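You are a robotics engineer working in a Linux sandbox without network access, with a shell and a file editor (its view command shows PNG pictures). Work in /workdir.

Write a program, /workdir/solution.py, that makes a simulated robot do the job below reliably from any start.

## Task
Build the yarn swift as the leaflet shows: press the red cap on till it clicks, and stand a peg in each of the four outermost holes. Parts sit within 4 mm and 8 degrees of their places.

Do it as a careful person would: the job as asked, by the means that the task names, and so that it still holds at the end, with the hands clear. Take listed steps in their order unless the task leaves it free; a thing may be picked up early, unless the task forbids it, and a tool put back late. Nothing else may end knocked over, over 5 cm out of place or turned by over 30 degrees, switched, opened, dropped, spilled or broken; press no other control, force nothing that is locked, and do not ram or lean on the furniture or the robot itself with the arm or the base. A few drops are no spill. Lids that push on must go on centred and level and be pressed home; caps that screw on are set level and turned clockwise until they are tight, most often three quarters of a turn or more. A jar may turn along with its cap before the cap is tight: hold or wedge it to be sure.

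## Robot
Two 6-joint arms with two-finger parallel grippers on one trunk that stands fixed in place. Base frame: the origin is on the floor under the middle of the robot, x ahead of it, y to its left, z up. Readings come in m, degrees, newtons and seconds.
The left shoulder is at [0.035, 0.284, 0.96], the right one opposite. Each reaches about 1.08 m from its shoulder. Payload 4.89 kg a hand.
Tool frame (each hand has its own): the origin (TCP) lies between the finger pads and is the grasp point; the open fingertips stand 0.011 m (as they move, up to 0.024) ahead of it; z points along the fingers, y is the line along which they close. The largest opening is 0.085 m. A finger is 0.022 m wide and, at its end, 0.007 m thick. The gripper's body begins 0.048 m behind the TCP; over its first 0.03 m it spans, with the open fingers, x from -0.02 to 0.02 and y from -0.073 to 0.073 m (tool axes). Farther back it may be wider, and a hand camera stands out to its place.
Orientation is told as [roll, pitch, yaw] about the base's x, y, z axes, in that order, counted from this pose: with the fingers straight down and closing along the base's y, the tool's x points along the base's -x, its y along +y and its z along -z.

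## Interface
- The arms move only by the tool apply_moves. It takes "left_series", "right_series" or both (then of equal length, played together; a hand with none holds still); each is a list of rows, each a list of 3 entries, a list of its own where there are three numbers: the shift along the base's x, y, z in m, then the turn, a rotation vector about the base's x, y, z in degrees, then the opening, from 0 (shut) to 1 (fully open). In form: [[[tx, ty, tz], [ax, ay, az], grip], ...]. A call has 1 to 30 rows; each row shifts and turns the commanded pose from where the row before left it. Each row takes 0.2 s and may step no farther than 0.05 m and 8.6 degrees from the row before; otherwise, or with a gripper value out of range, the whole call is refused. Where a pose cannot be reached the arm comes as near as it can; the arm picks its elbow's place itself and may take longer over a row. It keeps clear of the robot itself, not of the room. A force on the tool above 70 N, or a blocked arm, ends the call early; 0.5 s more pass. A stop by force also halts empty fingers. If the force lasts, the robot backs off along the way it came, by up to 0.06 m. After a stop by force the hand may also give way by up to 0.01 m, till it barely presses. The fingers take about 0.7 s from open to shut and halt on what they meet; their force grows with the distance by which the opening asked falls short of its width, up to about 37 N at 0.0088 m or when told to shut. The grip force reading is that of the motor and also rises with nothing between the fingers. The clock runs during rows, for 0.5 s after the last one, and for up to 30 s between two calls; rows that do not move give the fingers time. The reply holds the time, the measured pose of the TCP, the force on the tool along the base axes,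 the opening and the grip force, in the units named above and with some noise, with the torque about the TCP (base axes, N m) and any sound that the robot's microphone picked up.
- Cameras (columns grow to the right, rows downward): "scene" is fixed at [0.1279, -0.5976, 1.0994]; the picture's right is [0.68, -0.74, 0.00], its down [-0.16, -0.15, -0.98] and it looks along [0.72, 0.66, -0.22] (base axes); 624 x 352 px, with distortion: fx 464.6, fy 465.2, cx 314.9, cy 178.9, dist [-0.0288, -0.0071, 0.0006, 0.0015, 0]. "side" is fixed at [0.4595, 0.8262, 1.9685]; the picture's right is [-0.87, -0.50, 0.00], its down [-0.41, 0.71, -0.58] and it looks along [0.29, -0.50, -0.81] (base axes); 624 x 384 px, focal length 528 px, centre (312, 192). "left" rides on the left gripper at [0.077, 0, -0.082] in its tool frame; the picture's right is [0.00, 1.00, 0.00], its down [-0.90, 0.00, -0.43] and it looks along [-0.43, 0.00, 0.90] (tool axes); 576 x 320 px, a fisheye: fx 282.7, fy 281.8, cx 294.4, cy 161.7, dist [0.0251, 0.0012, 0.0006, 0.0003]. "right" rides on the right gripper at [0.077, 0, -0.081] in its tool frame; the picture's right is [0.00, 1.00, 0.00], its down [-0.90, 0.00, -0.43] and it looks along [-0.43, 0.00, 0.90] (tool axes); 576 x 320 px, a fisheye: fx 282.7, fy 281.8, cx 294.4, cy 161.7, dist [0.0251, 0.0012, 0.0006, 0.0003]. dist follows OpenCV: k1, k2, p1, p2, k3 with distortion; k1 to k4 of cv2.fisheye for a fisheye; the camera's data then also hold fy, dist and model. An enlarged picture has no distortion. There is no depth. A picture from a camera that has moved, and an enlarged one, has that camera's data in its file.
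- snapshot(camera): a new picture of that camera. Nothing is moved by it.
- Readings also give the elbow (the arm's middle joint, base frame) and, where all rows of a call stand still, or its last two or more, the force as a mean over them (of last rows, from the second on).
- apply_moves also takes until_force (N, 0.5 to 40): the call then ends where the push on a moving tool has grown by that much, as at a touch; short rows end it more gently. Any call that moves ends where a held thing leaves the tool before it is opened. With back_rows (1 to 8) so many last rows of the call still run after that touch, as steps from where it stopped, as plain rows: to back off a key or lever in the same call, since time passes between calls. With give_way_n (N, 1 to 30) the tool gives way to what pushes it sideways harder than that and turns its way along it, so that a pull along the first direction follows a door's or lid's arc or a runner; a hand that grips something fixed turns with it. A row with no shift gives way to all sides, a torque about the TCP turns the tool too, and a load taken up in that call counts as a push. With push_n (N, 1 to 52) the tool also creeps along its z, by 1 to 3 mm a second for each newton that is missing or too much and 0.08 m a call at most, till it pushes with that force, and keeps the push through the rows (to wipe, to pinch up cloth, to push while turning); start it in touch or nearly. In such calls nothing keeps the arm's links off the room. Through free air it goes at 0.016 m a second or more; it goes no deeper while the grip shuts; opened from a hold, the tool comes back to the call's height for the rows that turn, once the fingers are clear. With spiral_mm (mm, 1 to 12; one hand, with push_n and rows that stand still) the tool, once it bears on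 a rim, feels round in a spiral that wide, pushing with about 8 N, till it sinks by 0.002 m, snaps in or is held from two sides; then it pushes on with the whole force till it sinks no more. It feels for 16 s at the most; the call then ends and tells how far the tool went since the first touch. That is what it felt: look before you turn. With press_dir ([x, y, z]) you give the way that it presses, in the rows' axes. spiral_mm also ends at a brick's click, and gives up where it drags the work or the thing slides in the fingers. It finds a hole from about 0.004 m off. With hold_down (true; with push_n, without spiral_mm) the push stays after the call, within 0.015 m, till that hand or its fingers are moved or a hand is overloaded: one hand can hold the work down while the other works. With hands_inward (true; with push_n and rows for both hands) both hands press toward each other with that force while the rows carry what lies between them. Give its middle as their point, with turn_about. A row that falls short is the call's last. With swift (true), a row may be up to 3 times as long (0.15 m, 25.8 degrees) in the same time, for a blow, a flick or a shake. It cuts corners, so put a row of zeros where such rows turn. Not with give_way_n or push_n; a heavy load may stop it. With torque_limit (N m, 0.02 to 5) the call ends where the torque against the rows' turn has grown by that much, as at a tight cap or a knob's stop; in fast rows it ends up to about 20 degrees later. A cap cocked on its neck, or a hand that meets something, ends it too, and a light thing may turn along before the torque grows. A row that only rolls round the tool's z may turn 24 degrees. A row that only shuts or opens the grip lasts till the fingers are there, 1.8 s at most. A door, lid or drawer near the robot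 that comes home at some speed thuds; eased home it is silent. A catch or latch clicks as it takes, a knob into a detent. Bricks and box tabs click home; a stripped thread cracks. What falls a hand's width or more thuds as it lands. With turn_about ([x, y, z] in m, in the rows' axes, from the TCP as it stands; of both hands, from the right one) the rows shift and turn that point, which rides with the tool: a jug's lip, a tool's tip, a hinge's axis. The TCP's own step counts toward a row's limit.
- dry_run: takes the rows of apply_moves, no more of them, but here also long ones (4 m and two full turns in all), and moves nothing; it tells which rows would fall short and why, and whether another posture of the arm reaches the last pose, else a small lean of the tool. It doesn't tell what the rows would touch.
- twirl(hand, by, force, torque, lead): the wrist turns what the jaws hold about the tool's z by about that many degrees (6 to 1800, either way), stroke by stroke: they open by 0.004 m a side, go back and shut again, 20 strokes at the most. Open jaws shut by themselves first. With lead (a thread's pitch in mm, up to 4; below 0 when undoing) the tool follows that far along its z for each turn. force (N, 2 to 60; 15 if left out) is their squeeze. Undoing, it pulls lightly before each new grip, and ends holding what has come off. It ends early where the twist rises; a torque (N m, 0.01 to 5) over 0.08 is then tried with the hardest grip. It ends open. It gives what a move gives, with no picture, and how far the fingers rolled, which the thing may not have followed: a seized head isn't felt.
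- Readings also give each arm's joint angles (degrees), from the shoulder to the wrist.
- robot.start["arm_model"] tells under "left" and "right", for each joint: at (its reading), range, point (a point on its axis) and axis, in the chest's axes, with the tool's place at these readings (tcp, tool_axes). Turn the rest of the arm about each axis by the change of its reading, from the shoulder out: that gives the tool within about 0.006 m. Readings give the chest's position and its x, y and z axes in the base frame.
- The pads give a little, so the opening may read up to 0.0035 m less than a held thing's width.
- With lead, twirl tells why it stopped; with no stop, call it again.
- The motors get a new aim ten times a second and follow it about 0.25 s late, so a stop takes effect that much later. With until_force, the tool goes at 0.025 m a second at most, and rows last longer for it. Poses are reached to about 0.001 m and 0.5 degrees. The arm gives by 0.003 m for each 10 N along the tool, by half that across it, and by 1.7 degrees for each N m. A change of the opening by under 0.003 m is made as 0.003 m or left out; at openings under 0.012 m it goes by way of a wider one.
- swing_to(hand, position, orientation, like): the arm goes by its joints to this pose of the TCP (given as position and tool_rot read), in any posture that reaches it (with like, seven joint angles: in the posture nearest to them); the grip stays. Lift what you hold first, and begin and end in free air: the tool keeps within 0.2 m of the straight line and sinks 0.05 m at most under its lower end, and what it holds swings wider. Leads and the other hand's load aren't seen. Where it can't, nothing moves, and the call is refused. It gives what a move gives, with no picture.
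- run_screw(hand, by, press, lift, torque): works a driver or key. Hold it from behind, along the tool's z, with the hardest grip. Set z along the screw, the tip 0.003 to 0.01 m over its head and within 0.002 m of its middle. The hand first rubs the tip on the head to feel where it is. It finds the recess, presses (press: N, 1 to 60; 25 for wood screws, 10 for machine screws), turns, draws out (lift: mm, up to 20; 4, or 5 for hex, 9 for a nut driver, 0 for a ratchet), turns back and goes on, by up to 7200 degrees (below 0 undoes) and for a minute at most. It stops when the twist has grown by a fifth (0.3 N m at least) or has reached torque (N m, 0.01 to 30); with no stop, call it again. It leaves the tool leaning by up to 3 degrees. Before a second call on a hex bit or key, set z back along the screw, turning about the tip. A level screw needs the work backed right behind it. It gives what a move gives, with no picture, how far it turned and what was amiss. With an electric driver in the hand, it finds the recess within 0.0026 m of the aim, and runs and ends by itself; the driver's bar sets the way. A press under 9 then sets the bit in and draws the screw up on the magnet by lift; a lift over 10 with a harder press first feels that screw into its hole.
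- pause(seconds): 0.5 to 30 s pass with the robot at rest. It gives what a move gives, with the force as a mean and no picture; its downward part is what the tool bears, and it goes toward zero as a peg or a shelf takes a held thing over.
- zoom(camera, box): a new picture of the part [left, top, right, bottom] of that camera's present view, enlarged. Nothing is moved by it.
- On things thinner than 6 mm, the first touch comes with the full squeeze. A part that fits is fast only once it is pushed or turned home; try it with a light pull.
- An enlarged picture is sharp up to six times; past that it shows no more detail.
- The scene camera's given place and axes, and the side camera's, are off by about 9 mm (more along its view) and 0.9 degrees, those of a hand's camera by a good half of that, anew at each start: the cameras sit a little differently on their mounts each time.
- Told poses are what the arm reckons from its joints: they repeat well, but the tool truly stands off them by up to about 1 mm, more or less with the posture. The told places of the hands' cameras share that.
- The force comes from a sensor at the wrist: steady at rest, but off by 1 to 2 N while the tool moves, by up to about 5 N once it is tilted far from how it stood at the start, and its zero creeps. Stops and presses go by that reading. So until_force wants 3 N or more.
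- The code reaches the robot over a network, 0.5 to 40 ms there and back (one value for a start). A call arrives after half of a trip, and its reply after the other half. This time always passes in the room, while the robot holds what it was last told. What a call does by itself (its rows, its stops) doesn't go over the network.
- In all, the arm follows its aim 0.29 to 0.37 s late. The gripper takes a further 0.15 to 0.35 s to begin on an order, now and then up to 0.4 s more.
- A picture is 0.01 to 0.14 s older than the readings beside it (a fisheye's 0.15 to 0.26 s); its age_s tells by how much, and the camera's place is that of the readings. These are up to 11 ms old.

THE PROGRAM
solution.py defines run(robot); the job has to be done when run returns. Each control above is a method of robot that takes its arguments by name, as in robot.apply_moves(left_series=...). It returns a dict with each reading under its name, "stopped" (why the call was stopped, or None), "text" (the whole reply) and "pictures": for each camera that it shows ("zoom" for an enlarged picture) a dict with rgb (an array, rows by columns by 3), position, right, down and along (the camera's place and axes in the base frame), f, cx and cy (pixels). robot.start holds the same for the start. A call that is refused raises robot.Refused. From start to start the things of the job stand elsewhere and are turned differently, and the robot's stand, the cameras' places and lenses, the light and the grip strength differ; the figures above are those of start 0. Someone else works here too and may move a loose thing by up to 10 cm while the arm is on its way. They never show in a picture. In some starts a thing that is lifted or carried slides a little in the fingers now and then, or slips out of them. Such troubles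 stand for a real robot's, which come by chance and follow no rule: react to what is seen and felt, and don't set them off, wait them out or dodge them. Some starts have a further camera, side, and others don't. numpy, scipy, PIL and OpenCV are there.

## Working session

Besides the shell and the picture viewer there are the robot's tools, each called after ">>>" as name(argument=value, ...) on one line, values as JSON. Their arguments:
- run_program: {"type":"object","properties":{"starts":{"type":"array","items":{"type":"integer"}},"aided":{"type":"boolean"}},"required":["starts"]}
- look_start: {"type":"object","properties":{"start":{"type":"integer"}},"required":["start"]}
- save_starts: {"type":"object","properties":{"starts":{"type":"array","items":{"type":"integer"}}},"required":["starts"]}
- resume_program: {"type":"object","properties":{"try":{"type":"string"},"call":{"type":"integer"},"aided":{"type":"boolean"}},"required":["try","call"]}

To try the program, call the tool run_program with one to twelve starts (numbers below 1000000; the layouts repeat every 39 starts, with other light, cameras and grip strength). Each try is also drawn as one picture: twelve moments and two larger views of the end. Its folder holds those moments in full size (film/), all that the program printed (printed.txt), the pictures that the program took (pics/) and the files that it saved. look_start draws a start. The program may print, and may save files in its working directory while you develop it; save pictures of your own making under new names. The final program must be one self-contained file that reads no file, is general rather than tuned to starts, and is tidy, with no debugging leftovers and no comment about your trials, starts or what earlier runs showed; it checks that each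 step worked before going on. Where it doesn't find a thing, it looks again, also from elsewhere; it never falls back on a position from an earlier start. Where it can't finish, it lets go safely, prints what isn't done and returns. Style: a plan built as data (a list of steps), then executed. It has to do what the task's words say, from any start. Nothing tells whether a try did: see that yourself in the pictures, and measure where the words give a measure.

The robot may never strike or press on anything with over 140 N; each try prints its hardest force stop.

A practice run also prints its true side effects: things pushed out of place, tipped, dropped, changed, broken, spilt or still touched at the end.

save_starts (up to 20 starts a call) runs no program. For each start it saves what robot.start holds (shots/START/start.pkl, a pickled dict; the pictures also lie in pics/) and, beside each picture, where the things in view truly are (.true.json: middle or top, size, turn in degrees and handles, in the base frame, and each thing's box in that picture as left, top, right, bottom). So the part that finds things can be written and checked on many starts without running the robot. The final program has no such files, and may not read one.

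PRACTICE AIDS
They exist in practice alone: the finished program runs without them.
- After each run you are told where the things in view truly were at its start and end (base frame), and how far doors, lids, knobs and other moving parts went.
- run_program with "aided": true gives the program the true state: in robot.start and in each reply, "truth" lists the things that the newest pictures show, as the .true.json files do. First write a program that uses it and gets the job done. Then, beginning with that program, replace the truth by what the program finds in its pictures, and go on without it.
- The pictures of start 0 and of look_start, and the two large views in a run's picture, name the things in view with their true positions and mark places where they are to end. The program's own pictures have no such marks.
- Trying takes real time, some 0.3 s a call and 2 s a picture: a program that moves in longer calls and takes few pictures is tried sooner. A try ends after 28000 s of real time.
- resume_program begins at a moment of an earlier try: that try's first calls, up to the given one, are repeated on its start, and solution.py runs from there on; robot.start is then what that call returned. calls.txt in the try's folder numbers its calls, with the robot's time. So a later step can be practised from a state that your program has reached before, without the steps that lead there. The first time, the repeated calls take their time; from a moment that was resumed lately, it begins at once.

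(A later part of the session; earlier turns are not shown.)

```bash
cd /workdir && cat src/f_builder.py
```

```text
# ---------------------------------------------------------------- looking

SURE = 0.6          # the share of a part's edges that has to show for it to count as seen
PLAIN = 0.75        # the share that leaves no doubt, even in a single picture
PARTLY = 0.45       # the share that the long edges of a bar make up
SURVEY_POSITIONS = ((0.64, 0.08, 1.03), (0.79, 0.22, 1.03), (0.64, 0.38, 1.03))


class Bench:
    """The robot at the table: what is known to stand where, safe travel, and looking."""

    def __init__(self, robot):
        self.sounds = []
        self.arms = [Arm(robot, side, self.sounds) for side in ("left", "right")]
        self.parts = kit()
        self.foot, self.cap = self.parts["spindle foot"], self.parts["cap"]
        self.rotor = [self.parts["lower arm"], self.parts["upper arm"]]
        self.pegs = [part for part in self.parts.values() if part.shape is PEG]
        self.board, self.fixtures, self.overviews, self.maps = Thing(BOARD), [], [], None
        self.height, self.inspected = USUAL_BOARD_HEIGHT, False

    def known(self, *but):
        """The parts that are known to stand on the board."""
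        but += tuple(arm.load for arm in self.arms)
        return [part for part in self.parts.values() if part.pose is not None and part not in but]

    def loose(self, *but):
        return [part for part in self.known(self.foot, *but) if not part.seat]

    def others(self, *but):
        return self.known(*but) + self.fixtures

    def obstacles(self, *but):
        """The known things, the board and table, the leaflet behind them, and room for what is not found yet."""
        if self.board.pose is None:
            return [Thing(Block(3, 3, 0.22), level(UP * self.height))]
        things = [*self.others(*but), self.board,
                  Thing(Block(3, 3, 0.1), self.board.pose @ level((0, 0, -0.05 - BOARD.height / 2))),
                  Thing(Block(0.2, 3, 3), self.board.pose @ level((BOARD.length / 2 + 0.13, 0, 0)))]
        if any(part.pose is None for part in self.parts.values()):
            things.append(Thing(Block(3, 3, 0.21), level(UP * self.height)))
        return things

    def riders(self, part):
        return [rider for rider in self.known() if rider.seat and (rider.seat.mate or rider.seat.support) is part]

    def put(self, part, frame):
        """Notes a part's pose; what is built on it goes along."""
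        for rider in self.riders(part):
            self.put(rider, frame @ inverse(part.pose) @ rider.pose)
        part.pose = frame

    def lose(self, part):
        for rider in self.riders(part):
            self.lose(rider)
        part.pose, part.seat, self.maps = None, None, None

    def travel(self, arm, goal):
        """Goes to the goal, over an arch just high enough to clear everything, with the other arm out of the way."""
        for other in self.arms:
            if other is not arm and goal is not arm.home and apart(other.tool, other.home) > 0.02:
                self.travel(other, other.home)
        heights = np.arange(min(arm.aim[2, 3], goal[2, 3]), 1.2, 0.015)
        for room, height, direct in product((0.028, 0.012), heights, (True, False)):
            path = arm.route(goal, height, direct)
            if direct and not np.all(np.isfinite(arm.strain(path))):
                continue
            gaps = arm.gaps(path, self.obstacles()).min(1)
            near_ends = [gaps[end] + 0.3 * np.linalg.norm((path - path[end])[:, :2, 3], axis=1) for end in (0, -1)]
            if np.all(gaps > np.minimum(np.minimum(*near_ends), room) - 3 * MM):
                break
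        else:
            raise Setback("there is no free way for the hand")
        stops, step = [arm.aim], 0.03 if arm.load else 0.04
        for before, after in zip(path, path[1:]):
            if len(straight(stops[-1], after, step)) > 1:
                stops += straight(stops[-1], before, step)
        arm.follow([*stops[1:], *straight(stops[-1], goal, step), goal, goal])
        if apart(arm.tool, goal) > 0.01:
            raise Setback("the hand did not get where it was sent")

    def viewpoint(self, arm, thing, earlier):
        """The cost and tool pose from which the thing shows best, and from another side than in the earlier views."""
        focus, tools = thing.pose[:3, 3], []
        for yaw, lean, aside in product(range(-100, 101, 20), (0, 12, 24, 36), (-0.1, 0, 0.1) if arm.load else (0,)):
            axes = tool_axes(yaw, lean)
            tools.append(pose(focus - axes @ carry(arm.camera, (aside, 0, 0.24 + thing.shape.length / 4)), axes))
        tools = np.array(tools)
        costs = arm.strain(tools) + 0.3 * np.abs(arm.joints(tools) - arm.joints(arm.tool)).sum(1)
        costs[arm.gaps(tools, self.obstacles()).min(1) < 0.018] = np.inf
        for index in np.flatnonzero(np.isfinite(costs)):
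            sight = arm.sight(tools[index])
            points = carry(thing.pose, sight.facing(thing)[0][:, 0])
            costs[index] += 6 * np.mean(~sight.shows(points[::1 + len(points) // 40], thing, self.others(thing)))
            for view in earlier:
                likeness = unit(view.eye - focus) @ unit(sight.eye - focus)
                costs[index] += 14 * max(0, likeness - 0.7)
        return costs.min(), tools[costs.argmin()]

    def look(self, arm, thing, count, earlier=()):
        """Close-ups of the thing from different sides."""
        views = list(earlier)
        for _ in range(count):
            cost, tool = self.viewpoint(arm, thing, views)
            if not np.isfinite(cost):
                raise OutOfSight("there is no place from which to look")
            self.travel(arm, tool)
            views.append(arm.close_up(thing.outline(), 0.018))
        return views

    def nearest_arm(self, thing):
        return min(self.arms, key=lambda arm: apart(arm.base, thing.pose))

    def survey(self):
        """Maps the table from above with both hand cameras; the first pictures also serve to correct them."""
        self.overviews = []
        for arm in sorted(self.arms, key=lambda arm: -apart(arm.tool, arm.home)):
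            views = []
            for position in SURVEY_POSITIONS:
                self.travel(arm, arm.on_own_side(position, 5))
                arm.open_to(FULL_OPENING)
                views.append(arm.overview())
            if self.board.pose is None and not calibrate(views):
                raise Setback(f"the {arm.side} camera does not make out its fingertips")
            self.overviews += views
        self.maps = Survey(self.overviews, self.height)
        if self.board.pose is None:
            self.board.pose = self.maps.board(BOARD)

    def leads(self, part, odd_stances):
        """Places where the maps show the part's colour and outline, the likeliest first; each a list of poses."""
        if not self.maps:
            self.survey()
        beyond = self.board.distance(map_points(self.height + 0.015))
        weights = np.select([beyond < 0.03, beyond < 0.07], [1, 0.5], 0)
        spots = [(score, spot, group + odd_stances) for group in part.stances
                 for score, spot in self.maps.spots(part, group[0], weights, self.known())]
        return [[base @ self.standing(part, stance) for base in (spot, *self.propped(part, spot)) for stance in group]
                for _, spot, group in sorted(spots, key=lambda spot: -spot[0])[:7 if odd_stances else 4]]

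    def standing(self, part, stance):
        """The pose of a part that rests at the origin in this stance."""
        return pose(-UP * np.min(part.shape.edges[:, 0] @ stance[2]), stance)

    def propped(self, part, spot):
        """If a bar at this spot of the board would lie on other things: a list with the spot raised and pitched."""
        offsets, levels = np.linspace(-0.5, 0.5, 41) * part.shape.length, np.arange(0, 0.08, 2 * MM)
        columns = spot[:3, 3] + offsets[:, None, None] * spot[:3, 0] + levels[:, None] * UP
        filled = np.any([thing.distance(columns) < 0 for thing in (self.board, *self.others(part))], 0)
        pitches = np.arange(-25, 25.1, 0.5)
        lifts = ((filled * levels).max(1) + np.tan(np.radians(pitches))[:, None] * offsets).max(1)
        if not part.is_bar or lifts.min() < 4 * MM:
            return []
        return [raised(spot, lifts.min()) @ pose(0, turn([0, pitches[lifts.argmin()], 0]))]

    def float_of(self, shape, frame):
        """How far a shape's lowest point is over the board, or beside the board over the table."""
        beside = self.board.distance(np.r_[frame[:2, 3], self.board.pose[2, 3]]) > 0
        return Thing(shape, frame).outline()[:, 2].min() - self.height + beside * BOARD.height

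    def locate(self, part, guesses, views):
        """The pose near one of the guesses in which the views show the part's shape, if there is one."""
        def is_taken(frame):
            rivals = [other.pose for other in self.known(part) if apart(other.pose, frame) < 0.012]
            return any(not part.is_bar or abs(rival[:, 0] @ frame[:, 0]) > 0.9 for rival in rivals)

        def merit(found):
            return found.support - 0.03 * min(abs(self.float_of(part.shape, found.pose)) / MM, 4) - is_taken(found.pose)

        def search(guess, spread):
            return fit(views, part.shape, guess, spread, self.others(part), guess[:3, :3])

        spread = np.array((9, 6, 5, 1.5, 1.5, 2.5) if part.is_bar else (8, 8, 8, 11, 11, 0.1))
        best = max((search(guess, spread) for guess in guesses), key=merit)
        if part.is_bar and best.support < PLAIN:
            rough = [search(guess, (15, 15, 15, 10, 8, 6)).pose for guess in guesses]
            best = max(best, *(search(guess, (10, 10, 10, 7, 5, 4)) for guess in rough), key=merit)
        if part.is_bar and PARTLY < best.support < PLAIN:
            lengthwise = [best.pose @ level((shift * MM, 0, 0)) for shift in (-75, -50, -25, 25, 50, 75)]
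            best = max(best, *(search(guess, spread) for guess in lengthwise), key=merit)
        gap = self.float_of(part.shape, best.pose)
        if gap < -2.5 * MM or 3.5 * MM < gap < 7.5 * MM:
            resting = raised(best.pose, -gap)
            best = max(best, search(resting, spread * np.r_[1 - 0.85 * np.abs(resting[2, :3]), 1, 1, 1]), key=merit)
        return best.pose if best.support > SURE and not is_taken(best.pose) else None

    def recognise(self, part, guesses, views):
        """Like locate, but tells a bar from its twin, and gives a round part a level y axis."""
        frame = self.locate(part, guesses, views)
        if frame is None:
            return None
        if part.twin:
            own, twin = (match_edges(views, Thing(shape.waist(), frame), self.others(part), 0.4)[1]
                         for shape in (part.shape, part.twin))
            return frame if own > twin else None
        axis = frame[:3, 2]
        across = unit(np.cross(axis, (1, 0, 0) if abs(axis[2]) > 0.7 else UP))
        return pose(frame[:3, 3], np.stack([np.cross(across, axis), across, axis], 1))

    def follow_up(self, part, guesses):
        """Looks closely at a place where this part, or another missing one of its kind, may be."""
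        thing = Thing(part.shape, guesses[0])
        with suppress(OutOfSight):
            views = self.look(self.nearest_arm(thing), thing, 2)
            for candidate in self.parts.values():
                if candidate.pose is None and (candidate.colour, candidate.girth) == (part.colour, part.girth):
                    candidate.pose = self.recognise(candidate, guesses, views)
                    if candidate.pose is not None:
                        return

    def find(self, part):
        """Finds a part by the latest maps, else by new ones and allowing that it has fallen askew."""
        for odd_stances in ([], ON_EDGE if part.is_bar else LEANING):
            for guesses in self.leads(part, odd_stances):
                self.follow_up(part, guesses)
                if part.pose is not None:
                    return
            self.maps = None
        raise Setback(f"the {part.name} is not to be found")

    def find_lost(self):
        for part in self.parts.values():
            if part.pose is None:
                self.find(part)

    def find_foot(self):
        """Finds the spindle foot, and corrects the board's height and place by it."""
        self.find(self.foot)
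        self.height = self.foot.pose[2, 3] - self.foot.shape.height / 2
        self.maps = Survey(self.overviews, self.height)
        self.board.pose = self.maps.board(BOARD)

    def find_all(self):
        """Finds the loose parts, and notes the rack under the pegs and the rails under the arms."""
        self.find_lost()
        rack, axes = Block(0.032, 0.05, 0.018), self.board.pose[:3, :3]
        self.fixtures = [Thing(rack, pose((*peg.pose[:2, 3], self.height + rack.height / 2), axes))
                         for peg in self.pegs if tilt(peg.pose) < 10]
        self.fixtures += [Thing(Block(0.26, 0.08, 0.01), raised(part.pose, -0.0145)) for part in self.rotor]

    def refit(self, part, views, spread, needed=SURE):
        """Corrects a part's pose by the views; tells whether they showed it."""
        guess = levelled(part.pose) if part is self.foot or part.seat else part.pose
        found = fit(views, part.shape, guess, spread, self.others(part), guess[:3, :3])
        if found.support > needed:
            self.put(part, found.pose)
        return found.support > needed

    def confirm(self, arm, part, *guesses):
        """Measures a part from where the hand is, and from two other sides if that leaves doubt."""
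        spread = (3, 3, 1.2, 0.5, 0.5, 1.5) if part.is_bar else (2, 2, 1.2, 1.5, 1.5, 0.1)
        if self.refit(part, [arm.close_up(part.outline(), 0.012)], spread, PLAIN):
            return
        frame = self.locate(part, [part.pose, *guesses], self.look(arm, part, 2))
        if frame is None:
            self.lose(part)
            raise Setback(f"the {part.name} is not where it was")
        self.put(part, frame)

    def measure_swift(self, arm):
        """Measures the spindle foot, and the arms that can spin on it, with this arm's camera."""
        views = self.look(arm, self.foot, 2)
        for shift, swing, spin in ((4, 2, 3), (15, 6, 20), (4, 2, 3)):
            seen = [self.refit(self.foot, views, (shift, shift, 1, 0.15, 0.15, swing))]
            seen += [self.refit(part, views, (shift / 5, shift / 5, 0.7, 0.3, 0.3, spin))
                     for part in self.rotor if part.seat]
            if all(seen) and shift < 10:
                return
        if not self.parts["hub"].seat:
            self.lose(self.foot)
        raise Setback("the swift is not where it was")


# ---------------------------------------------------------------- handling

HOVER = 15 * MM     # how far a held part stays over its seat's entry while it is looked at
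NEARLY = 5 * MM     # from this height over its seat a part drops home by itself
FEATHER, TOUCH, NUDGE, PRESSES = 3.5, 5, 8, (18, 27, 36)     # newtons
< truncated lines 281-495 >
...  elif seat.support is not self.board:
            self.refit(seat.support, views, (1.2, 1.2, 0.5, 0.1, 0.1, 0.6))

    def line_up(self, arm, seat, height):
        """Holds the part over the seat and measures it in the fingers; returns the tool pose that seats it."""
        part = arm.load
        for _ in range(3):
            twist = self.best_twist(arm, seat)
            if twist is None:
                raise Setback(f"the {part.name} lies badly in the fingers")
            self.travel(arm, raised(seat.pose @ twist @ inverse(arm.hold), height))
            before = part.pose
            self.check_hold(arm, seat)
            if apart(before, part.pose) < 3 * MM and np.linalg.norm(turn_between(before, part.pose)) < 3:
                break
        return seat.pose @ twist @ inverse(arm.hold)

    def slide(self, arm, seat, tool, force):
        """Lowers the held part, slowly where it enters something, till it is home or caught; returns the way left."""
        left = arm.aim[2, 3] - tool[2, 3]
        heights = np.r_[0:0.033:1.5 * MM, 0.033:seat.depth - 8 * MM:5 * MM]
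        heights = np.r_[heights, heights[-1] + 1.5 * MM:left:1.5 * MM]
        arm.follow([raised(arm.aim, height - left) for height in heights[heights < left - MM][::-1]], until_force=force)
        return arm.tool[2, 3] - tool[2, 3]

    def thread(self, arm, seat, tool):
        """Slides the held part down the spindle, feeling round if a nudge does not free it; tells if it got home."""
        for _ in range(4):
            caught = self.slide(arm, seat, tool, TOUCH)
            if caught > NEARLY and self.slide(arm, seat, tool, NUDGE) > max(caught - 3 * MM, NEARLY):
                arm.follow([arm.aim], push_n=NUDGE, spiral_mm=2, press_dir=[0, 0, -1])
            left = arm.tool[2, 3] - tool[2, 3]
            if left < NEARLY:
                if apart(arm.tool, easy := raised(tool, max(left, 0))) > 1.5 * MM:
                    arm.move(easy)
                return True
            if left > caught - 1.5 * MM:
                break
        return False

    def plug(self, arm, seat, tool):
        """Feels the held peg into its hole, very lightly, for the arm under it is a long lever on the cap."""
        for shift in (0 * UP, *1.3 * MM * spokes(6)):
            if shift.any():
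                arm.move(raised(pose(shift) @ tool, seat.depth + 4 * MM), 0.003)
            arm.move(raised(pose(shift) @ tool, 2 * MM), 1.2 * MM, until_force=FEATHER)
            if arm.tool[2, 3] - tool[2, 3] < NEARLY:
                return True
            arm.move(raised(arm.aim, tool[2, 3] + seat.depth + 2 * MM - arm.aim[2, 3]), 0.003)
        return False

    def set_down(self, arm, seat, tool):
        arm.move(raised(tool, -MM), 1.5 * MM, until_force=TOUCH)
        return arm.tool[2, 3] - tool[2, 3] < NEARLY + MM

    def place(self, arm, seat):
        """Takes the held part over the seat, lowers it in and lets go."""
        on_board = seat.support is self.board
        lower = self.set_down if on_board else self.thread if seat.support is self.foot else self.plug
        height = seat.depth + HOVER + 0.03 * on_board
        for attempt in range(3):
            if attempt and not on_board:
                self.measure_swift(arm)
            tool = self.line_up(arm, seat, height)
            blocked = arm.move(raised(tool, seat.depth + 4 * MM), 0.003, until_force=TOUCH)
            if not blocked and lower(arm, seat, tool):
                part, arm.load = arm.load, None
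                return self.let_go(arm, part)
            arm.rise(tool[2, 3] + height - arm.aim[2, 3])
        raise Setback(f"the {arm.load.name} does not go into its seat")

    def let_go(self, arm, part):
        arm.open_to(part.opening)
        if part.is_on_edge:
            arm.move(arm.aim @ pose(-0.03 * UP), 0.007)
        arm.rise(min(self.lift_for(part, part.pose), 0.08))
        arm.follow([arm.aim] * 2)

    def check_seat(self, arm, part, seat):
        """Looks at a part and notes whether it sits in this seat of the swift."""
        if part is self.cap and self.cap_has_clicked():
            part.seat = seat
            return
        part.seat = None
        self.confirm(arm, part, seat.pose)
        if seat.support is not self.board:
            if not seat.holds(part):
                self.measure_swift(arm)
            part.seat = seat if seat.holds(part) else None

    def transfer(self, way):
        if way.seat.support is not self.board:
            self.measure_swift(way.arm)
        self.pick(way)
        self.place(way.arm, way.seat)
        self.check_seat(way.arm, way.part, way.seat)

    def swing_rotor(self, angle):
        """Grips the lower arm and leads it round the spindle by this angle."""
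        way, part = self.best_swing(angle), self.rotor[0]
        if not way.arm:
            raise Setback("there is no way to swing the arms")
        self.measure_swift(way.arm)
        self.hover(way)
        self.close_on(way)
        swings = np.linspace(0, angle, 2 + int(abs(angle) / 2))[1:]
        way.arm.follow([part.pose @ level(0, swing) @ way.grasp for swing in swings], until_force=NUDGE)
        self.put(part, way.arm.tool @ inverse(way.grasp))
        self.let_go(way.arm, part)
        self.measure_swift(way.arm)

    def make_room(self, candidates, seat):
        """Swings the arms aside if it is they that keep the hand from the candidates; tells whether it did."""
        for angle in (30, -30, 45, -45) if self.rotor[0].seat else ():
            with self.imagining(self.rotor[0], self.rotor[0].pose @ level(0, angle)):
                helps = self.next_way(candidates, seat).arm
            if helps and self.best_swing(angle).arm:
                self.swing_rotor(angle)
                return True
        return False

    def drag(self, way, shift):
        """Draws a part over the board under the fingertips."""
        arm, part = way.arm, way.part
        arm.move(raised(self.poise(way), -5 * MM), 1.2 * MM, until_force=FEATHER)
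        arm.move(pose(shift) @ arm.aim, 0.004, push_n=TOUCH, press_dir=[0, 0, -1])
        arm.rise(0.06)
        arm.open_to(part.opening)
        self.put(part, pose(shift) @ part.pose)
        self.confirm(arm, part)

    def can_slide(self, part, shift):
        """Whether a part can slide by the shift without running into anything or far off the board."""
        swept = part.outline() + np.linspace(0, 1.1, 20)[:, None, None] * shift
        gaps = np.array([thing.distance(swept).min(1) for thing in (self.board, *self.others(part))])
        is_free = np.all(gaps > np.minimum(gaps[:, :1], 0) - MM)
        return is_free and self.board.distance(part.pose[:3, 3] + shift) < 0.035

    def draw_out(self, candidates, seat):
        """Drags a small candidate from where the fingers cannot get round it; tells whether it did."""
        for shift, part in product(np.r_[0.04 * spokes(16), 0.08 * spokes(16)], candidates):
            if not part.is_bar and self.can_slide(part, shift) and (way := self.best_press(part, shift)).arm:
                with self.imagining(part, pose(shift) @ part.pose):
                    helps = self.next_way([part], seat).arm
                if helps:
                    self.drag(way, shift)
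                    return True
        return False

    def neighbours(self, candidates):
        return [other for other in self.loose(*candidates)
                if any(other.distance(part.outline()).min() < 0.03 for part in candidates)]

    def open_less(self, candidates, _seat):
        """Has the fingers open only just enough for the candidates and their neighbours."""
        for part in candidates + self.neighbours(candidates):
            part.spare = LEAST_SPARE
        return True

    def clear_beside(self, candidates, _seat):
        """Puts a neighbour of the candidates down elsewhere; tells whether it did."""
        way = self.detour(self.neighbours(candidates))
        if way.arm:
            self.transfer(way)
        return bool(way.arm)

    def bring(self, candidates, seat):
        """Takes one of the candidates to the seat, or a step nearer to it."""
        for part in candidates:
            if part.pose is None:
                self.follow_up(part, [seat.pose, raised(seat.pose, min(part.shape.height, TENON))])
        self.find_lost()
        for part in candidates:
            if seat.holds(part):
                part.seat = seat
                return
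        way = self.next_way(candidates, seat)
        for remedy in (self.make_room, self.draw_out, self.open_less, self.clear_beside):
            if not way.arm and remedy(candidates, seat):
                way = self.next_way(candidates, seat)
        if not way.arm:
            self.lose(candidates[0])
            raise Setback(f"there is no way to grip the {candidates[0].name}")
        self.transfer(way)

    def stack(self, name):
        part, (height, yaw, mate) = self.parts[name], STACK[name]
        depth = SPINDLE.height - height * MM + part.shape.height / 2
        self.bring([part], Seat(self.foot, level(UP * height * MM, yaw), depth, self.parts.get(mate)))

    def stand_peg(self, _number):
        self.bring([peg for peg in self.pegs if not peg.seat], self.free_holes()[0])

    def press_cap(self):
        """Presses on the cap, harder each time, until it is heard to click."""
        way = self.best_press(self.cap)
        if not way.arm:
            raise Setback("there is no way to press the cap")
        way.arm.open_to(self.cap.opening)
        self.travel(way.arm, raised(pose(self.cap.pose[:3, 3]) @ way.grasp, 0.04))
        self.check_seat(way.arm, self.cap, self.cap.seat)
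        if not self.cap.seat:
            raise Setback("the cap is not on the spindle")
        tool = self.poise(way)
        for force in PRESSES:
            if not self.cap_has_clicked():
                way.arm.move(raised(tool, -0.02), 1.5 * MM, until_force=force)
        way.arm.rise(0.05)
        way.arm.open_to(self.cap.opening)

    def align_rotor(self, _tolerance):
        self.swing_rotor(-self.rotor_turn())

    def inspect(self):
        arm = self.nearest_arm(self.foot)
        self.measure_swift(arm)
        for peg in self.pegs:
            self.check_seat(arm, peg, peg.seat)
        self.inspected = True

    def park(self):
        for arm in self.arms:
            self.travel(arm, arm.home)

    def put_down(self, arm):
        """Sets the held part down by touch: on a free place if the hand can get to one, else where it is."""
        part = arm.load
        for rest in self.rests(part):
            twist = self.best_twist(arm, rest)
            if rest.support is self.board and twist is not None:
                with suppress(Setback):
                    self.travel(arm, raised(rest.pose @ twist @ inverse(arm.hold), 0.04))
                    break
        with suppress(Setback):
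            arm.move(raised(arm.aim, self.height - part.outline()[:, 2].min() - 0.01), 0.002, until_force=TOUCH)

    def recover(self, thorough):
        """After a setback: leaves both hands empty and clear of the table, and if need be checks the loose parts."""
        for arm in self.arms:
            if arm.load:
                if arm.width > arm.load.span - 6 * MM:
                    self.put_down(arm)
                self.lose(arm.load)
                arm.load = None
            with suppress(Setback):
                if arm.grip == 0:
                    arm.open_to(arm.width + SPARE)
                if arm.tool[2, 3] < self.height + 0.2:
                    arm.rise(0.06)
        for part in self.loose() if thorough else ():
            with suppress(Setback):
                self.confirm(self.nearest_arm(part), part)

    def knows_board(self):
        return self.board.pose is not None

    def knows_foot(self):
        return self.foot.pose is not None

    def knows_parts(self):
        return bool(self.fixtures)

    def is_stacked(self, name):
        return self.parts[name].seat is not None

    def cap_has_clicked(self):
        return re.findall("snap|click|pop", " ".join(self.sounds))[-1:] in (["snap"], ["click"])

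    def peg_stands(self, number):
        return sum(peg.seat is not None for peg in self.pegs) >= number

    def rotor_turn(self):
        return wrapped(heading(self.rotor[0].pose[:3, 0]) - heading(self.foot.pose[:3, 0]), 180)

    def rotor_is_aligned(self, tolerance):
        return self.is_stacked("lower arm") and abs(self.rotor_turn()) < tolerance

    def is_inspected(self):
        return self.inspected

    def hands_are_clear(self):
        return all(apart(arm.tool, arm.home) < 0.02 for arm in self.arms)


# ---------------------------------------------------------------- the plan

@dataclass(frozen=True)
class Step:
    aim: str
    action: Callable
    is_done: Callable
    details: tuple = ()


PLAN = [
    Step("look over the table", Builder.survey, Builder.knows_board),
    Step("find the spindle foot", Builder.find_foot, Builder.knows_foot),
    Step("find the loose parts", Builder.find_all, Builder.knows_parts),
    Step("slot the cross foot into the spindle foot", Builder.stack, Builder.is_stacked, ("cross foot",)),
    Step("slide the hub on", Builder.stack, Builder.is_stacked, ("hub",)),
    Step("lay the first arm on, notch up", Builder.stack, Builder.is_stacked, ("lower arm",)),
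    Step("slot the second arm into it", Builder.stack, Builder.is_stacked, ("upper arm",)),
    Step("slide the collar on", Builder.stack, Builder.is_stacked, ("collar",)),
    Step("set the cap on", Builder.stack, Builder.is_stacked, ("cap",)),
    Step("press the cap till it clicks", Builder.press_cap, Builder.cap_has_clicked),
    Step("bring the arms near the feet", Builder.align_rotor, Builder.rotor_is_aligned, (15,)),
    *(Step(f"stand peg {number}", Builder.stand_peg, Builder.peg_stands, (number,)) for number in (1, 2, 3, 4)),
    Step("leave the arms over the feet", Builder.align_rotor, Builder.rotor_is_aligned, (4,)),
    Step("look over the finished swift", Builder.inspect, Builder.is_inspected),
    Step("take the hands away", Builder.park, Builder.hands_are_clear),
]
MOST_ATTEMPTS = 12


def run(robot):
    """Always works on the first step that is not done, so that a step which comes undone is done again."""
    builder, attempts = Builder(robot), Counter()
    while open_steps := [step for step in PLAN if not step.is_done(builder, *step.details)]:
        step = open_steps[0]
        attempts[step] += 1
        if attempts[step] > MOST_ATTEMPTS:
            with suppress(Setback, robot.Refused):
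                builder.park()
            print("Not done: " + "; ".join(step.aim for step in open_steps))
            return
        try:
            step.action(builder, *step.details)
        except (Setback, robot.Refused) as setback:
            print(f"{step.aim}: {setback}")
            builder.recover(thorough=attempts[step] % 3 == 0)
    print("The yarn swift is built.")
```

```bash
cd /workdir && cat src/e_kit.py && cat t_leads.py t_map.py dev.py src/z_debug.py && ls shots runs | head -80
```

```text
# ---------------------------------------------------------------- the kit

SPINDLE = Round([(4, 0), (4, 90), (2.5, 92)])
SPINDLE_FOOT = Bar((260, 44, 28), 5, 45.2, 1, spindle=SPINDLE)
CROSS_FOOT = Bar((260, 44, 28), 5, 45.2, -1, bore=9.4, pads=2)
LOWER_ARM, UPPER_ARM = (Bar((340, 30, 18), 5, 31.2, side, [(100, 11), (125, 11), (150, 11)], 9.3) for side in (1, -1))
HUB = Round([(24, 0), (24, 30)], (9, 9))
COLLAR = Round([(15, 0), (15, 16)], (9, 9))
CAP = Round([(13, 0), (13, 19), (8, 22.9), (5, 23)], (9, 0))
PEG = Round([(3.5, 0), (5, 2), (5, 16), (8, 16), (8, 88), (10.5, 94), (10.5, 99), (6, 104)])
TENON, OUTER_HOLE = 16 * MM, 150 * MM
BOARD = Block(0.38, 0.88, 0.008)
USUAL_BOARD_HEIGHT = 0.75
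SPARE, LEAST_SPARE = 14 * MM, 6 * MM

# For each part on the spindle: how high over the spindle foot it is let go (mm), its turn, and the part it crosses.
STACK = {"cross foot": (0, 90, None), "hub": (29, 0, None), "lower arm": (53, 0, None),
         "upper arm": (53, 90, "lower arm"), "collar": (70, 0, None), "cap": (94, 0, None)}

UPRIGHT, OVERTURNED = np.eye(3), turn([180, 0, 0])
LYING = [turn(UP * yaw) @ turn([0, 90, 0]) for yaw in range(0, 360, 45)]
LEANING = [turn(UP * yaw) @ turn([0, lean, 0]) for lean in (22, 68, 112, 150) for yaw in range(0, 360, 45)]
ON_EDGE = [turn([roll, 0, 0]) for roll in (90, -90)]
TIPPING = [turn([roll, 0, 0]) for roll in (48, -48)]    # a bar that is let go like this falls flat
LEANS = (-150, -135, -120, -60, -50, -40, -30, -15, 0, 10, 15, 20, 25, 30, 35, 40, 45, 50, 60, 75, 90, 120, 135, 150)


@dataclass(eq=False)
class Part(Thing):
    name: str = ""
    colour: str = ""
    girth: float = 0.0      # its width where it is gripped
    holds: tuple = ()       # the points (x, z in mm) at which it may be gripped
    stances: tuple = ([UPRIGHT],)   # the usual ways in which it lies, in groups that look alike from above
    twin: Bar = None        # a shape that differs from its own only at the middle
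    seat: "Seat" = None     # its place in the swift, once it sits there
    spare: float = SPARE    # how much wider than the part the fingers open

    @property
    def is_bar(self):
        return isinstance(self.shape, Bar)

    @property
    def is_on_edge(self):
        return self.is_bar and self.pose is not None and abs(self.pose[2, 1]) > 0.55

    @property
    def span(self):
        """Its width between the fingers."""
        return self.shape.thickness if self.is_on_edge else self.girth

    @property
    def opening(self):
        return self.span + self.spare

    def symmetries(self):
        """The turns of the part that leave it looking the same."""
        if self.is_bar:
            return np.array([level(0, 0), level(0, 180)])
        sides = (UPRIGHT, OVERTURNED) if np.ptp(self.shape.radii) == 0 else (UPRIGHT,)
        return np.array([level(0, yaw) @ pose(0, side) for yaw in range(0, 360, 15) for side in sides])

    def grips(self):
        """Tool poses in the part's frame, and costs that grow with a small pad contact or a long lever."""
        tip, balls = fingertip_reach(self.span), gripper_balls(self.span)
        pad = np.array(list(product(np.arange(-11, 12) * MM, [self.span / 2], tip - np.arange(37) * MM)))
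        sides, rim, tools, costs = [np.eye(4)], 0, [], []
        if self.is_on_edge:
            sides, rim = [pose(self.shape.middle, side) for side in ON_EDGE], self.girth / 2 - 6 * MM
        for side, (x, z), lean, bite in product(sides, self.holds, LEANS, range(-2, 17, 2)):
            axes = tool_axes(0, lean)
            tool = side @ pose((x * MM, 0, z * MM + rim) + (bite * MM - tip) * axes[:, 2], axes)
            contact = pad[self.shape.distance(carry(tool, pad)) < 0.15 * MM]
            body = carry(tool, balls[:, :3]) + np.array([-5, 0, 5])[:, None, None] * side[:3, 2] * MM
            if len(contact) > 15 and np.min(self.shape.distance(body) - balls[:, 3]) > -0.2 * MM:
                tools.append(tool)
                costs.append(12 * MM / np.linalg.norm(contact.std(0)) + np.hypot(x, z) / 20)
        return np.array(tools), np.array(costs)


def kit():
    """The parts, in the order in which they are looked for."""
    along_bar = [(-offset, 0) for offset in (45, 55, 70, 85)]
    parts = [Part(SPINDLE_FOOT, None, "spindle foot", "dark wood", 44 * MM, twin=CROSS_FOOT),
             Part(CROSS_FOOT, None, "cross foot", "dark wood", 44 * MM, along_bar, twin=SPINDLE_FOOT),
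             Part(LOWER_ARM, None, "lower arm", "light wood", 30 * MM, along_bar, twin=UPPER_ARM),
             Part(UPPER_ARM, None, "upper arm", "light wood", 30 * MM, along_bar, twin=LOWER_ARM),
             *(Part(PEG, None, f"peg {number}", "dark wood", 16 * MM, [(0, z) for z in (-32, -22, -12, 0, 12, 20)],
                    ([UPRIGHT], LYING[::4])) for number in (1, 2, 3, 4)),
             Part(HUB, None, "hub", "white", 48 * MM, [(0, 0), (0, 6)], ([UPRIGHT, *LYING[:4]],)),
             Part(COLLAR, None, "collar", "brass", 30 * MM, [(0, 0), (0, 3)], ([UPRIGHT, *LYING[:4]],)),
             Part(CAP, None, "cap", "red", 26 * MM, [(0, -2), (0, 2)], ([UPRIGHT, OVERTURNED, *LYING],))]
    return {part.name: part for part in parts}


@dataclass
class Seat:
    """A place for a part: an offset from its support, entered from above over this depth."""
    support: Thing
    offset: np.ndarray
    depth: float = 0.0
    mate: Thing = None      # a part whose heading it has to follow instead of the support's

    @property
    def pose(self):
        yaw = heading((self.mate or self.support).pose[:3, 0])
        return level(carry(levelled(self.support.pose), self.offset[:3, 3]), yaw) @ pose(0, self.offset[:3, :3])

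    def holds(self, part):
        """Whether the part sits here."""
        if part.pose is None or apart(part.pose, self.pose) > 8 * MM or (part.pose - self.pose)[2, 3] > 3.5 * MM:
            return False
        turns = np.linalg.norm([turn_between(self.pose @ twist, part.pose) for twist in part.symmetries()], axis=1)
        return turns.min() < (5 if part.is_bar else 9)


@dataclass
class Way:
    """How a part is taken to a seat; the grasp is the tool's pose in the part's frame."""
    cost: float = np.inf
    arm: Arm = None
    part: Part = None
    seat: Seat = None
    grasp: np.ndarray = None
exec(open('t_plan.py').read().split("if __name__")[0])
def overviews(d,b):
    fits=pickle.load(open(d+'/fits.pkl','rb')); out=[]
    files=[f for f in sorted(glob.glob(d+'/pics/*.json')) if re.search(r'/0(?!00)\d\d_(left|right)\.json',f)][:6]
    ms=[pose(np.array(a.split(),float)*MM,turn(np.array(c.split(),float))) for a,c in re.findall(r'CAL .* tilt \S+ \[(.*)\] \[(.*)\]',open(d+'/debug.txt').read())]
    mounts=dict(right=ms[0],left=ms[1])
    for f in files:
        L=json.load(open(f)); L['rgb']=np.array(Image.open(f[:-5]+'.png').convert('RGB')); h='left' if 'left' in f else 'right'
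        arm=[a for a in b.arms if a.side==h][0]
        out.append(View(L,mounts[h],told_frame(L)@inverse(arm.camera),0.085,None))
    return out
for d in sys.argv[1:]:
    s=int(d.split('start')[1]); b=world(s%39); T={n:p.pose for n,p in b.parts.items()}; b.fixtures=[]
    b.maps=Survey(overviews('runs/'+d,b),.749)
    for p in b.parts.values(): p.pose=None
    line_=[]
    for n,p in b.parts.items():
        t=time.time(); L=b.leads(p); same=[m for m,q in b.parts.items() if q.pose is None and (q.colour,q.span)==(p.colour,p.span)]
        for i,g in enumerate(L):
            m=min(same,key=lambda m:np.linalg.norm((T[m]-g[0])[:2,3])); e=np.linalg.norm((T[m]-g[0])[:2,3])*1e3
            if e<15: break
        else: i=-1; m=same[0]
        b.parts[m].pose=T[m]; line_.append(f"{n[:5]}:{i}/{len(L)} {e:.0f}")
    print(s,' | '.join(line_),f"{time.time()-t:.1f}s")
exec(open('t_plan.py').read().split("if __name__")[0])
import io,contextlib,copy as cp
Builder.transfer=fake; Builder.lose=lambda s,p:None
def swing(self,angle):
    self.put(self.rotor[0],self.rotor[0].pose@level(0,angle)); self.note='r'
Builder.swing_rotor=swing
name,stance=sys.argv[1:3]; rng=np.random.default_rng(0)
for s in map(int,sys.argv[3:]):
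    b=world(s); b.t=time.time(); steps=[st for st in PLAN[3:-3] if st.action not in (Builder.press_cap,Builder.align_rotor)]
    idx=[i for i,st in enumerate(steps) if st.details==((name,) if name!='peg' else (4,))][0]
    with contextlib.redirect_stdout(io.StringIO()):
        for st in steps[:idx]:
            for _ in range(4):
                if not st.is_done(b,*st.details): st.action(b,*st.details)
    part=b.parts[name] if name!='peg' else [p for p in b.pegs if not p.seat][0]; st=steps[idx]
    keep={p:(p.pose,p.seat) for p in b.parts.values()}; S=dict(over=OVERTURNED,lying=LYING[0],up=UPRIGHT)[stance]
    print(name,stance,s,b.foot.pose[:2,3])
    for x in np.arange(.15,-.23,-.03):
        row=''
        for y in np.arange(0,-.5,-.025):
            for p,(a,c) in keep.items(): p.pose,p.seat=a,c
            xy=b.foot.pose[:2,3]+(x,y); on=b.board.distance(np.r_[xy,.745][None])[0]<0
            P=level((*xy,.749 if on else .741),rng.uniform(-180,180))@b.standing(part,S)
            if min(o.distance(Thing(part.shape,P).outline()).min() for o in b.others(part))<.006: row+=' .'; continue
            part.pose=P; n=0; b.note=''
            try:
                with contextlib.redirect_stdout(io.StringIO()):
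                    while not st.is_done(b,*st.details) and n<7: st.action(b,*st.details); n+=1
                row+=(b.note or ' ')+(str(n) if n<7 else 'L')
            except Setback: row+=' X'
        print(f"{x:5.2f}",row,flush=True)
import glob,pickle,sys,time
for f in sorted(glob.glob('/workdir/src/[a-f]_*.py')): exec(compile(open(f).read(),f,'exec'))
np.set_printoptions(precision=2,suppress=True,linewidth=170)
def draw(view,thing,others=(),img=None):
    im=view.lens['rgb'].copy() if img is None else img
    rows,out=view.edges(thing,others)
    if len(rows):
        px,n=view.trace(thing.pose,rows)
        off,cl=view.nearest_edges(px,n,3)
        for p,o,c in zip(px,off,cl):
            col=(0,255,0) if c>0 and abs(o)<0.8+0.15*view.pixels_per_mm(thing.pose[:3,3]) else (255,0,255)
            cv2.circle(im,(int(p[0]*16),int(p[1]*16)),20,col,-1,cv2.LINE_AA,4)
    return im
def sheet(ims,fn,cols=4,s=0.8):
    ims=[cv2.resize(i,None,fx=s,fy=s,interpolation=cv2.INTER_AREA) for i in ims]
    h=max(i.shape[0] for i in ims); w=max(i.shape[1] for i in ims)
    M=np.zeros((h*((len(ims)+cols-1)//cols),w*cols,3),'u1')
    for k,i in enumerate(ims): M[k//cols*h:k//cols*h+i.shape[0],k%cols*w:k%cols*w+i.shape[1]]=i
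    cv2.imwrite(fn,M[...,::-1])
def oldview(p,mounts):
    h=p['cam']; st=p['state']
    return View(p,mounts[h],pose(st[h+'_position'],Rotation.from_euler('xyz',st[h+'_tool_rot'],degrees=True).as_matrix()@FINGERS_DOWN),st[h+'_grip_width'],None)
def show(T): return f"{T[:3,3]*1e3} yaw {heading(T[:3,0]):.2f} tilt {tilt(T):.2f}"
import os,json,re
from PIL import Image
class Run:
    """Rebuilds the views and fits of a dev run."""
    def __init__(s,d):
        s.d=d if '/' in d else 'runs/'+d; s.fits=pickle.load(open(s.d+'/fits.pkl','rb')); s.pics={}
        for f in sorted(glob.glob(s.d+'/pics/*.json')):
            if 'true' not in f: s.pics[f]=json.load(open(f))
    def view(s,m):
        L=m['lens']
        best=min(s.pics,key=lambda f:np.abs(np.array(s.pics[f]['position'])-L['position']).sum()*1e3+np.abs(np.array(s.pics[f]['along'])-L['along']).sum()*100+abs(s.pics[f]['f']-L['f'])+abs(s.pics[f]['cx']-L['cx'])+1e-4*abs(int(os.path.basename(f).split('_')[0])-L['n']))
        v=View(dict(L,rgb=np.array(Image.open(best[:-5]+'.png').convert('RGB'))),m['mount'].copy(),m['tool'],m['width'],m.get('load') and Thing(globals()[m['load'][0]],m['load'][1])); v.file=best; return v
    def fit(s,i):
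        f=s.fits[i]; sh=lambda k: globals()[k] if isinstance(k,str) else Block(*k)
        return dict(views=[s.view(m) for m in f['views']],shape=sh(f['shape']),guess=f['guess'],spread=f['spread'],others=[Thing(sh(k),p) for k,p in f['others']],axes=f['axes'])
    def draw(s,i):
        a=s.fit(i); return [draw(v,Thing(a['shape'],s.fits[i]['pose']),a['others']) for v in a['views']]


# ================= DEV ONLY =================
import pickle as _pk, time as _time, traceback as _tb
np.set_printoptions(precision=2, suppress=True, linewidth=200)
class _D: depth=0; f=None; fits=[]; npic=0; t=0; truth=[]; b=None; ncall=0; t0=_time.time()
def _log(*a):
    _D.f.write(f"[{_D.t:6.1f} #{_D.ncall}] "+" ".join(str(x) for x in a)+"\n"); _D.f.flush()
def _show(T): return f"{T[:3,3]*1e3} yaw {heading(T[:3,0]):.1f} tilt {tilt(T):.1f}"
def _tool(T): return f"{T[:3,3]*1e3} y{heading(np.cross(T[:3,1],UP)):.0f} l{np.degrees(np.arccos(np.clip(-T[2,2],-1,1)))*(1 if T[2,0]<0 else -1):.0f}"
_SH={id(v):k for k,v in list(globals().items()) if isinstance(v,(Bar,Round,Block,Pads))}
class _Proxy:
    def __init__(s,r): s._r=r; s.start=r.start; s.Refused=r.Refused
    def __getattr__(s,k):
        f=getattr(s._r,k)
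        def g(**kw):
            _D.ncall+=1
            try: r=f(**kw)
            except s.Refused as e: _log('REFUSED',k,e); raise
            _D.t=r.get('time',_D.t)
            if r.get('truth'): _D.truth=r['truth']
            for p in r.get('pictures',{}).values(): _D.npic+=1; p['n']=_D.ncall
            if k=='apply_moves':
                h='left' if 'left_series' in kw else 'right'
                extra=[l for l in r['text'].split('\n') if not l.startswith(('time','left','right','chest','truth'))]
                if r['stopped'] or extra or 'until_force' in kw or 'push_n' in kw or len(kw[h+'_series'])==1:
                    _log('   move',h,len(kw[h+'_series']),{a:b for a,b in kw.items() if 'series' not in a},np.array(r[h+'_position'])*1e3,'F',r[h+'_contact_force'],'T',r[h+'_wrist_torque'],'w',r[h+'_grip_width'],[e.replace('the force on the tool changed by as much as was asked; the commanded pose now lies on the row\'s line, as far along as the tool got','TOUCH') for e in extra])
            return r
        return g
def _vmeta(v): return dict(lens={k:x for k,x in v.lens.items() if k!='rgb'},mount=v.mount.copy(),tool=v._tool,width=v._width,load=v.load and (_SH[id(v.load.shape)],v.load.pose))
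_vi=View.__init__
def _vinit(s,p,m,t,w,l): _vi(s,p,m,t,w,l); s._tool=t; s._width=w
View.__init__=_vinit
_fit=fit
def fit(views,shape,guess,spread,others=(),axes=np.eye(3)):
    t=_time.time(); _D.depth+=1
    try: r=_fit(views,shape,guess,spread,others,axes)
    finally: _D.depth-=1
    if _D.depth or shape is PADS: return r
    tr=''
    if _D.truth:
        c=r.pose[:3,3]+(UP*.039 if shape is SPINDLE_FOOT else 0)
        n=min(_D.truth,key=lambda x:np.linalg.norm(c-x['centre'])); tr=f"| {n['name']} err {(c-n['centre'])*1e3} yaw {n['yaw']} tilt {n['tilt']}"
    _log(f"   fit{len(_D.fits)}",_SH[id(shape)],[v.lens['n'] for v in views],f"sup {r.support:.2f}",_show(r.pose),'d',(r.pose[:3,3]-guess[:3,3])@axes*1e3,turn_between(guess,r.pose)@axes,tr,f"{_time.time()-t:.1f}s")
    _D.fits.append(dict(views=[_vmeta(v) for v in views],shape=_SH[id(shape)],guess=guess,spread=spread,axes=axes,pose=r.pose,support=r.support,
        others=[(_SH.get(id(o.shape),(o.shape.length,o.shape.width,o.shape.height)),o.pose) for o in others]))
    return r
_cal=calibrate
def calibrate(views):
    s=_cal(views); _log('CAL',s,views[0].mount[:3,3]*1e3,turn_between(np.eye(4),views[0].mount)); return s
def _wrap(name,fmt):
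    f=getattr(Builder,name); owner=Builder if name in Builder.__dict__ else Bench
    def g(s,*a,**k):
        _D.b=s; _log(name.upper(),fmt(s,*a,**k))
        try: r=f(s,*a,**k)
        except Setback as e: _log('  !!',name,e); raise
        if isinstance(r,(bool,np.bool_)): _log('  ->',name,r)
        return r
    setattr(owner,name,g)
_wrap('transfer',lambda s,w:f"{w.part.name} {w.arm.side} cost {w.cost:.1f} pick {_tool(w.part.pose@w.grasp)} seat {w.seat.pose[:3,3]*1e3} real {_time.time()-_D.t0:.0f}")
_wrap('find',lambda s,p:p.name); _wrap('survey',lambda s:''); _wrap('recover',lambda s,thorough:thorough); _wrap('pick',lambda s,w:''); _wrap('place',lambda s,a,w:''); _wrap('put_down',lambda s,a:'')
for _n in ('thread','plug','set_down'): _wrap(_n,lambda s,a,seat,tool:_tool(tool))
_wrap('measure_swift',lambda s,a:a.side); _wrap('follow_up',lambda s,p,g:p.name+' '+_show(g[0])); _wrap('confirm',lambda s,a,p,*g:p.name)
_wrap('check_seat',lambda s,a,p,seat:_show(seat.pose))
for _n in ('press_cap','inspect'): _wrap(_n,lambda s:'')
_wrap('swing_rotor',lambda s,a:a); _wrap('drag',lambda s,w,sh:f'{w.part.name} {w.arm.side} {_show(w.part.pose)} press {_tool(w.grasp)} by {sh*1e3}'); _wrap('draw_out',lambda s,c,seat:'')
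PLAN=[Step(s.aim,getattr(Builder,s.action.__name__) if s.action.__name__ in ('press_cap','inspect','survey') else s.action,s.is_done,s.details) for s in PLAN]
_run=run
def run(robot):
    _D.f=open('debug.txt','w')
    try: _run(_Proxy(robot))
    except Exception: print(_tb.format_exc()[-1500:]); _log(_tb.format_exc())
    finally:
        if _D.b:
            for p in _D.b.parts.values(): _log('END',p.name,p.seat is not None,None if p.pose is None else _show(p.pose))
        _log('real',_time.time()-_D.t0); _pk.dump(_D.fits,open('fits.pkl','wb'))
runs:
002_start0
003_start2
004_start0
005_start0
006_start0
007_start1
007_start12
007_start13
007_start15
007_start17
007_start19
007_start2
007_start3
007_start4
007_start5
007_start6
007_start9
008_start0
008_start1
008_start2
008_start5
009_start0
009_start5
010_start0
010_start5
011_start0
011_start1
011_start2
011_start3
011_start4
011_start5
011_start6
011_start7
012_start10
012_start11
012_start12
012_start13
012_start14
012_start15
012_start16
012_start17
012_start18
012_start19
012_start8
012_start9
013_start14
014_start14
015_start10
015_start11
015_start12
015_start13
015_start14
015_start15
015_start16
015_start17
015_start8
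015_start9
016_start39
016_start40
016_start41
016_start42
016_start43
016_start44
016_start45
016_start46
016_start48
016_start51
016_start55
016_start56
017_start43
017_start45
017_start47
017_start49
017_start50
017_start52
018_start78
018_start79
018_start80
018_start81
```

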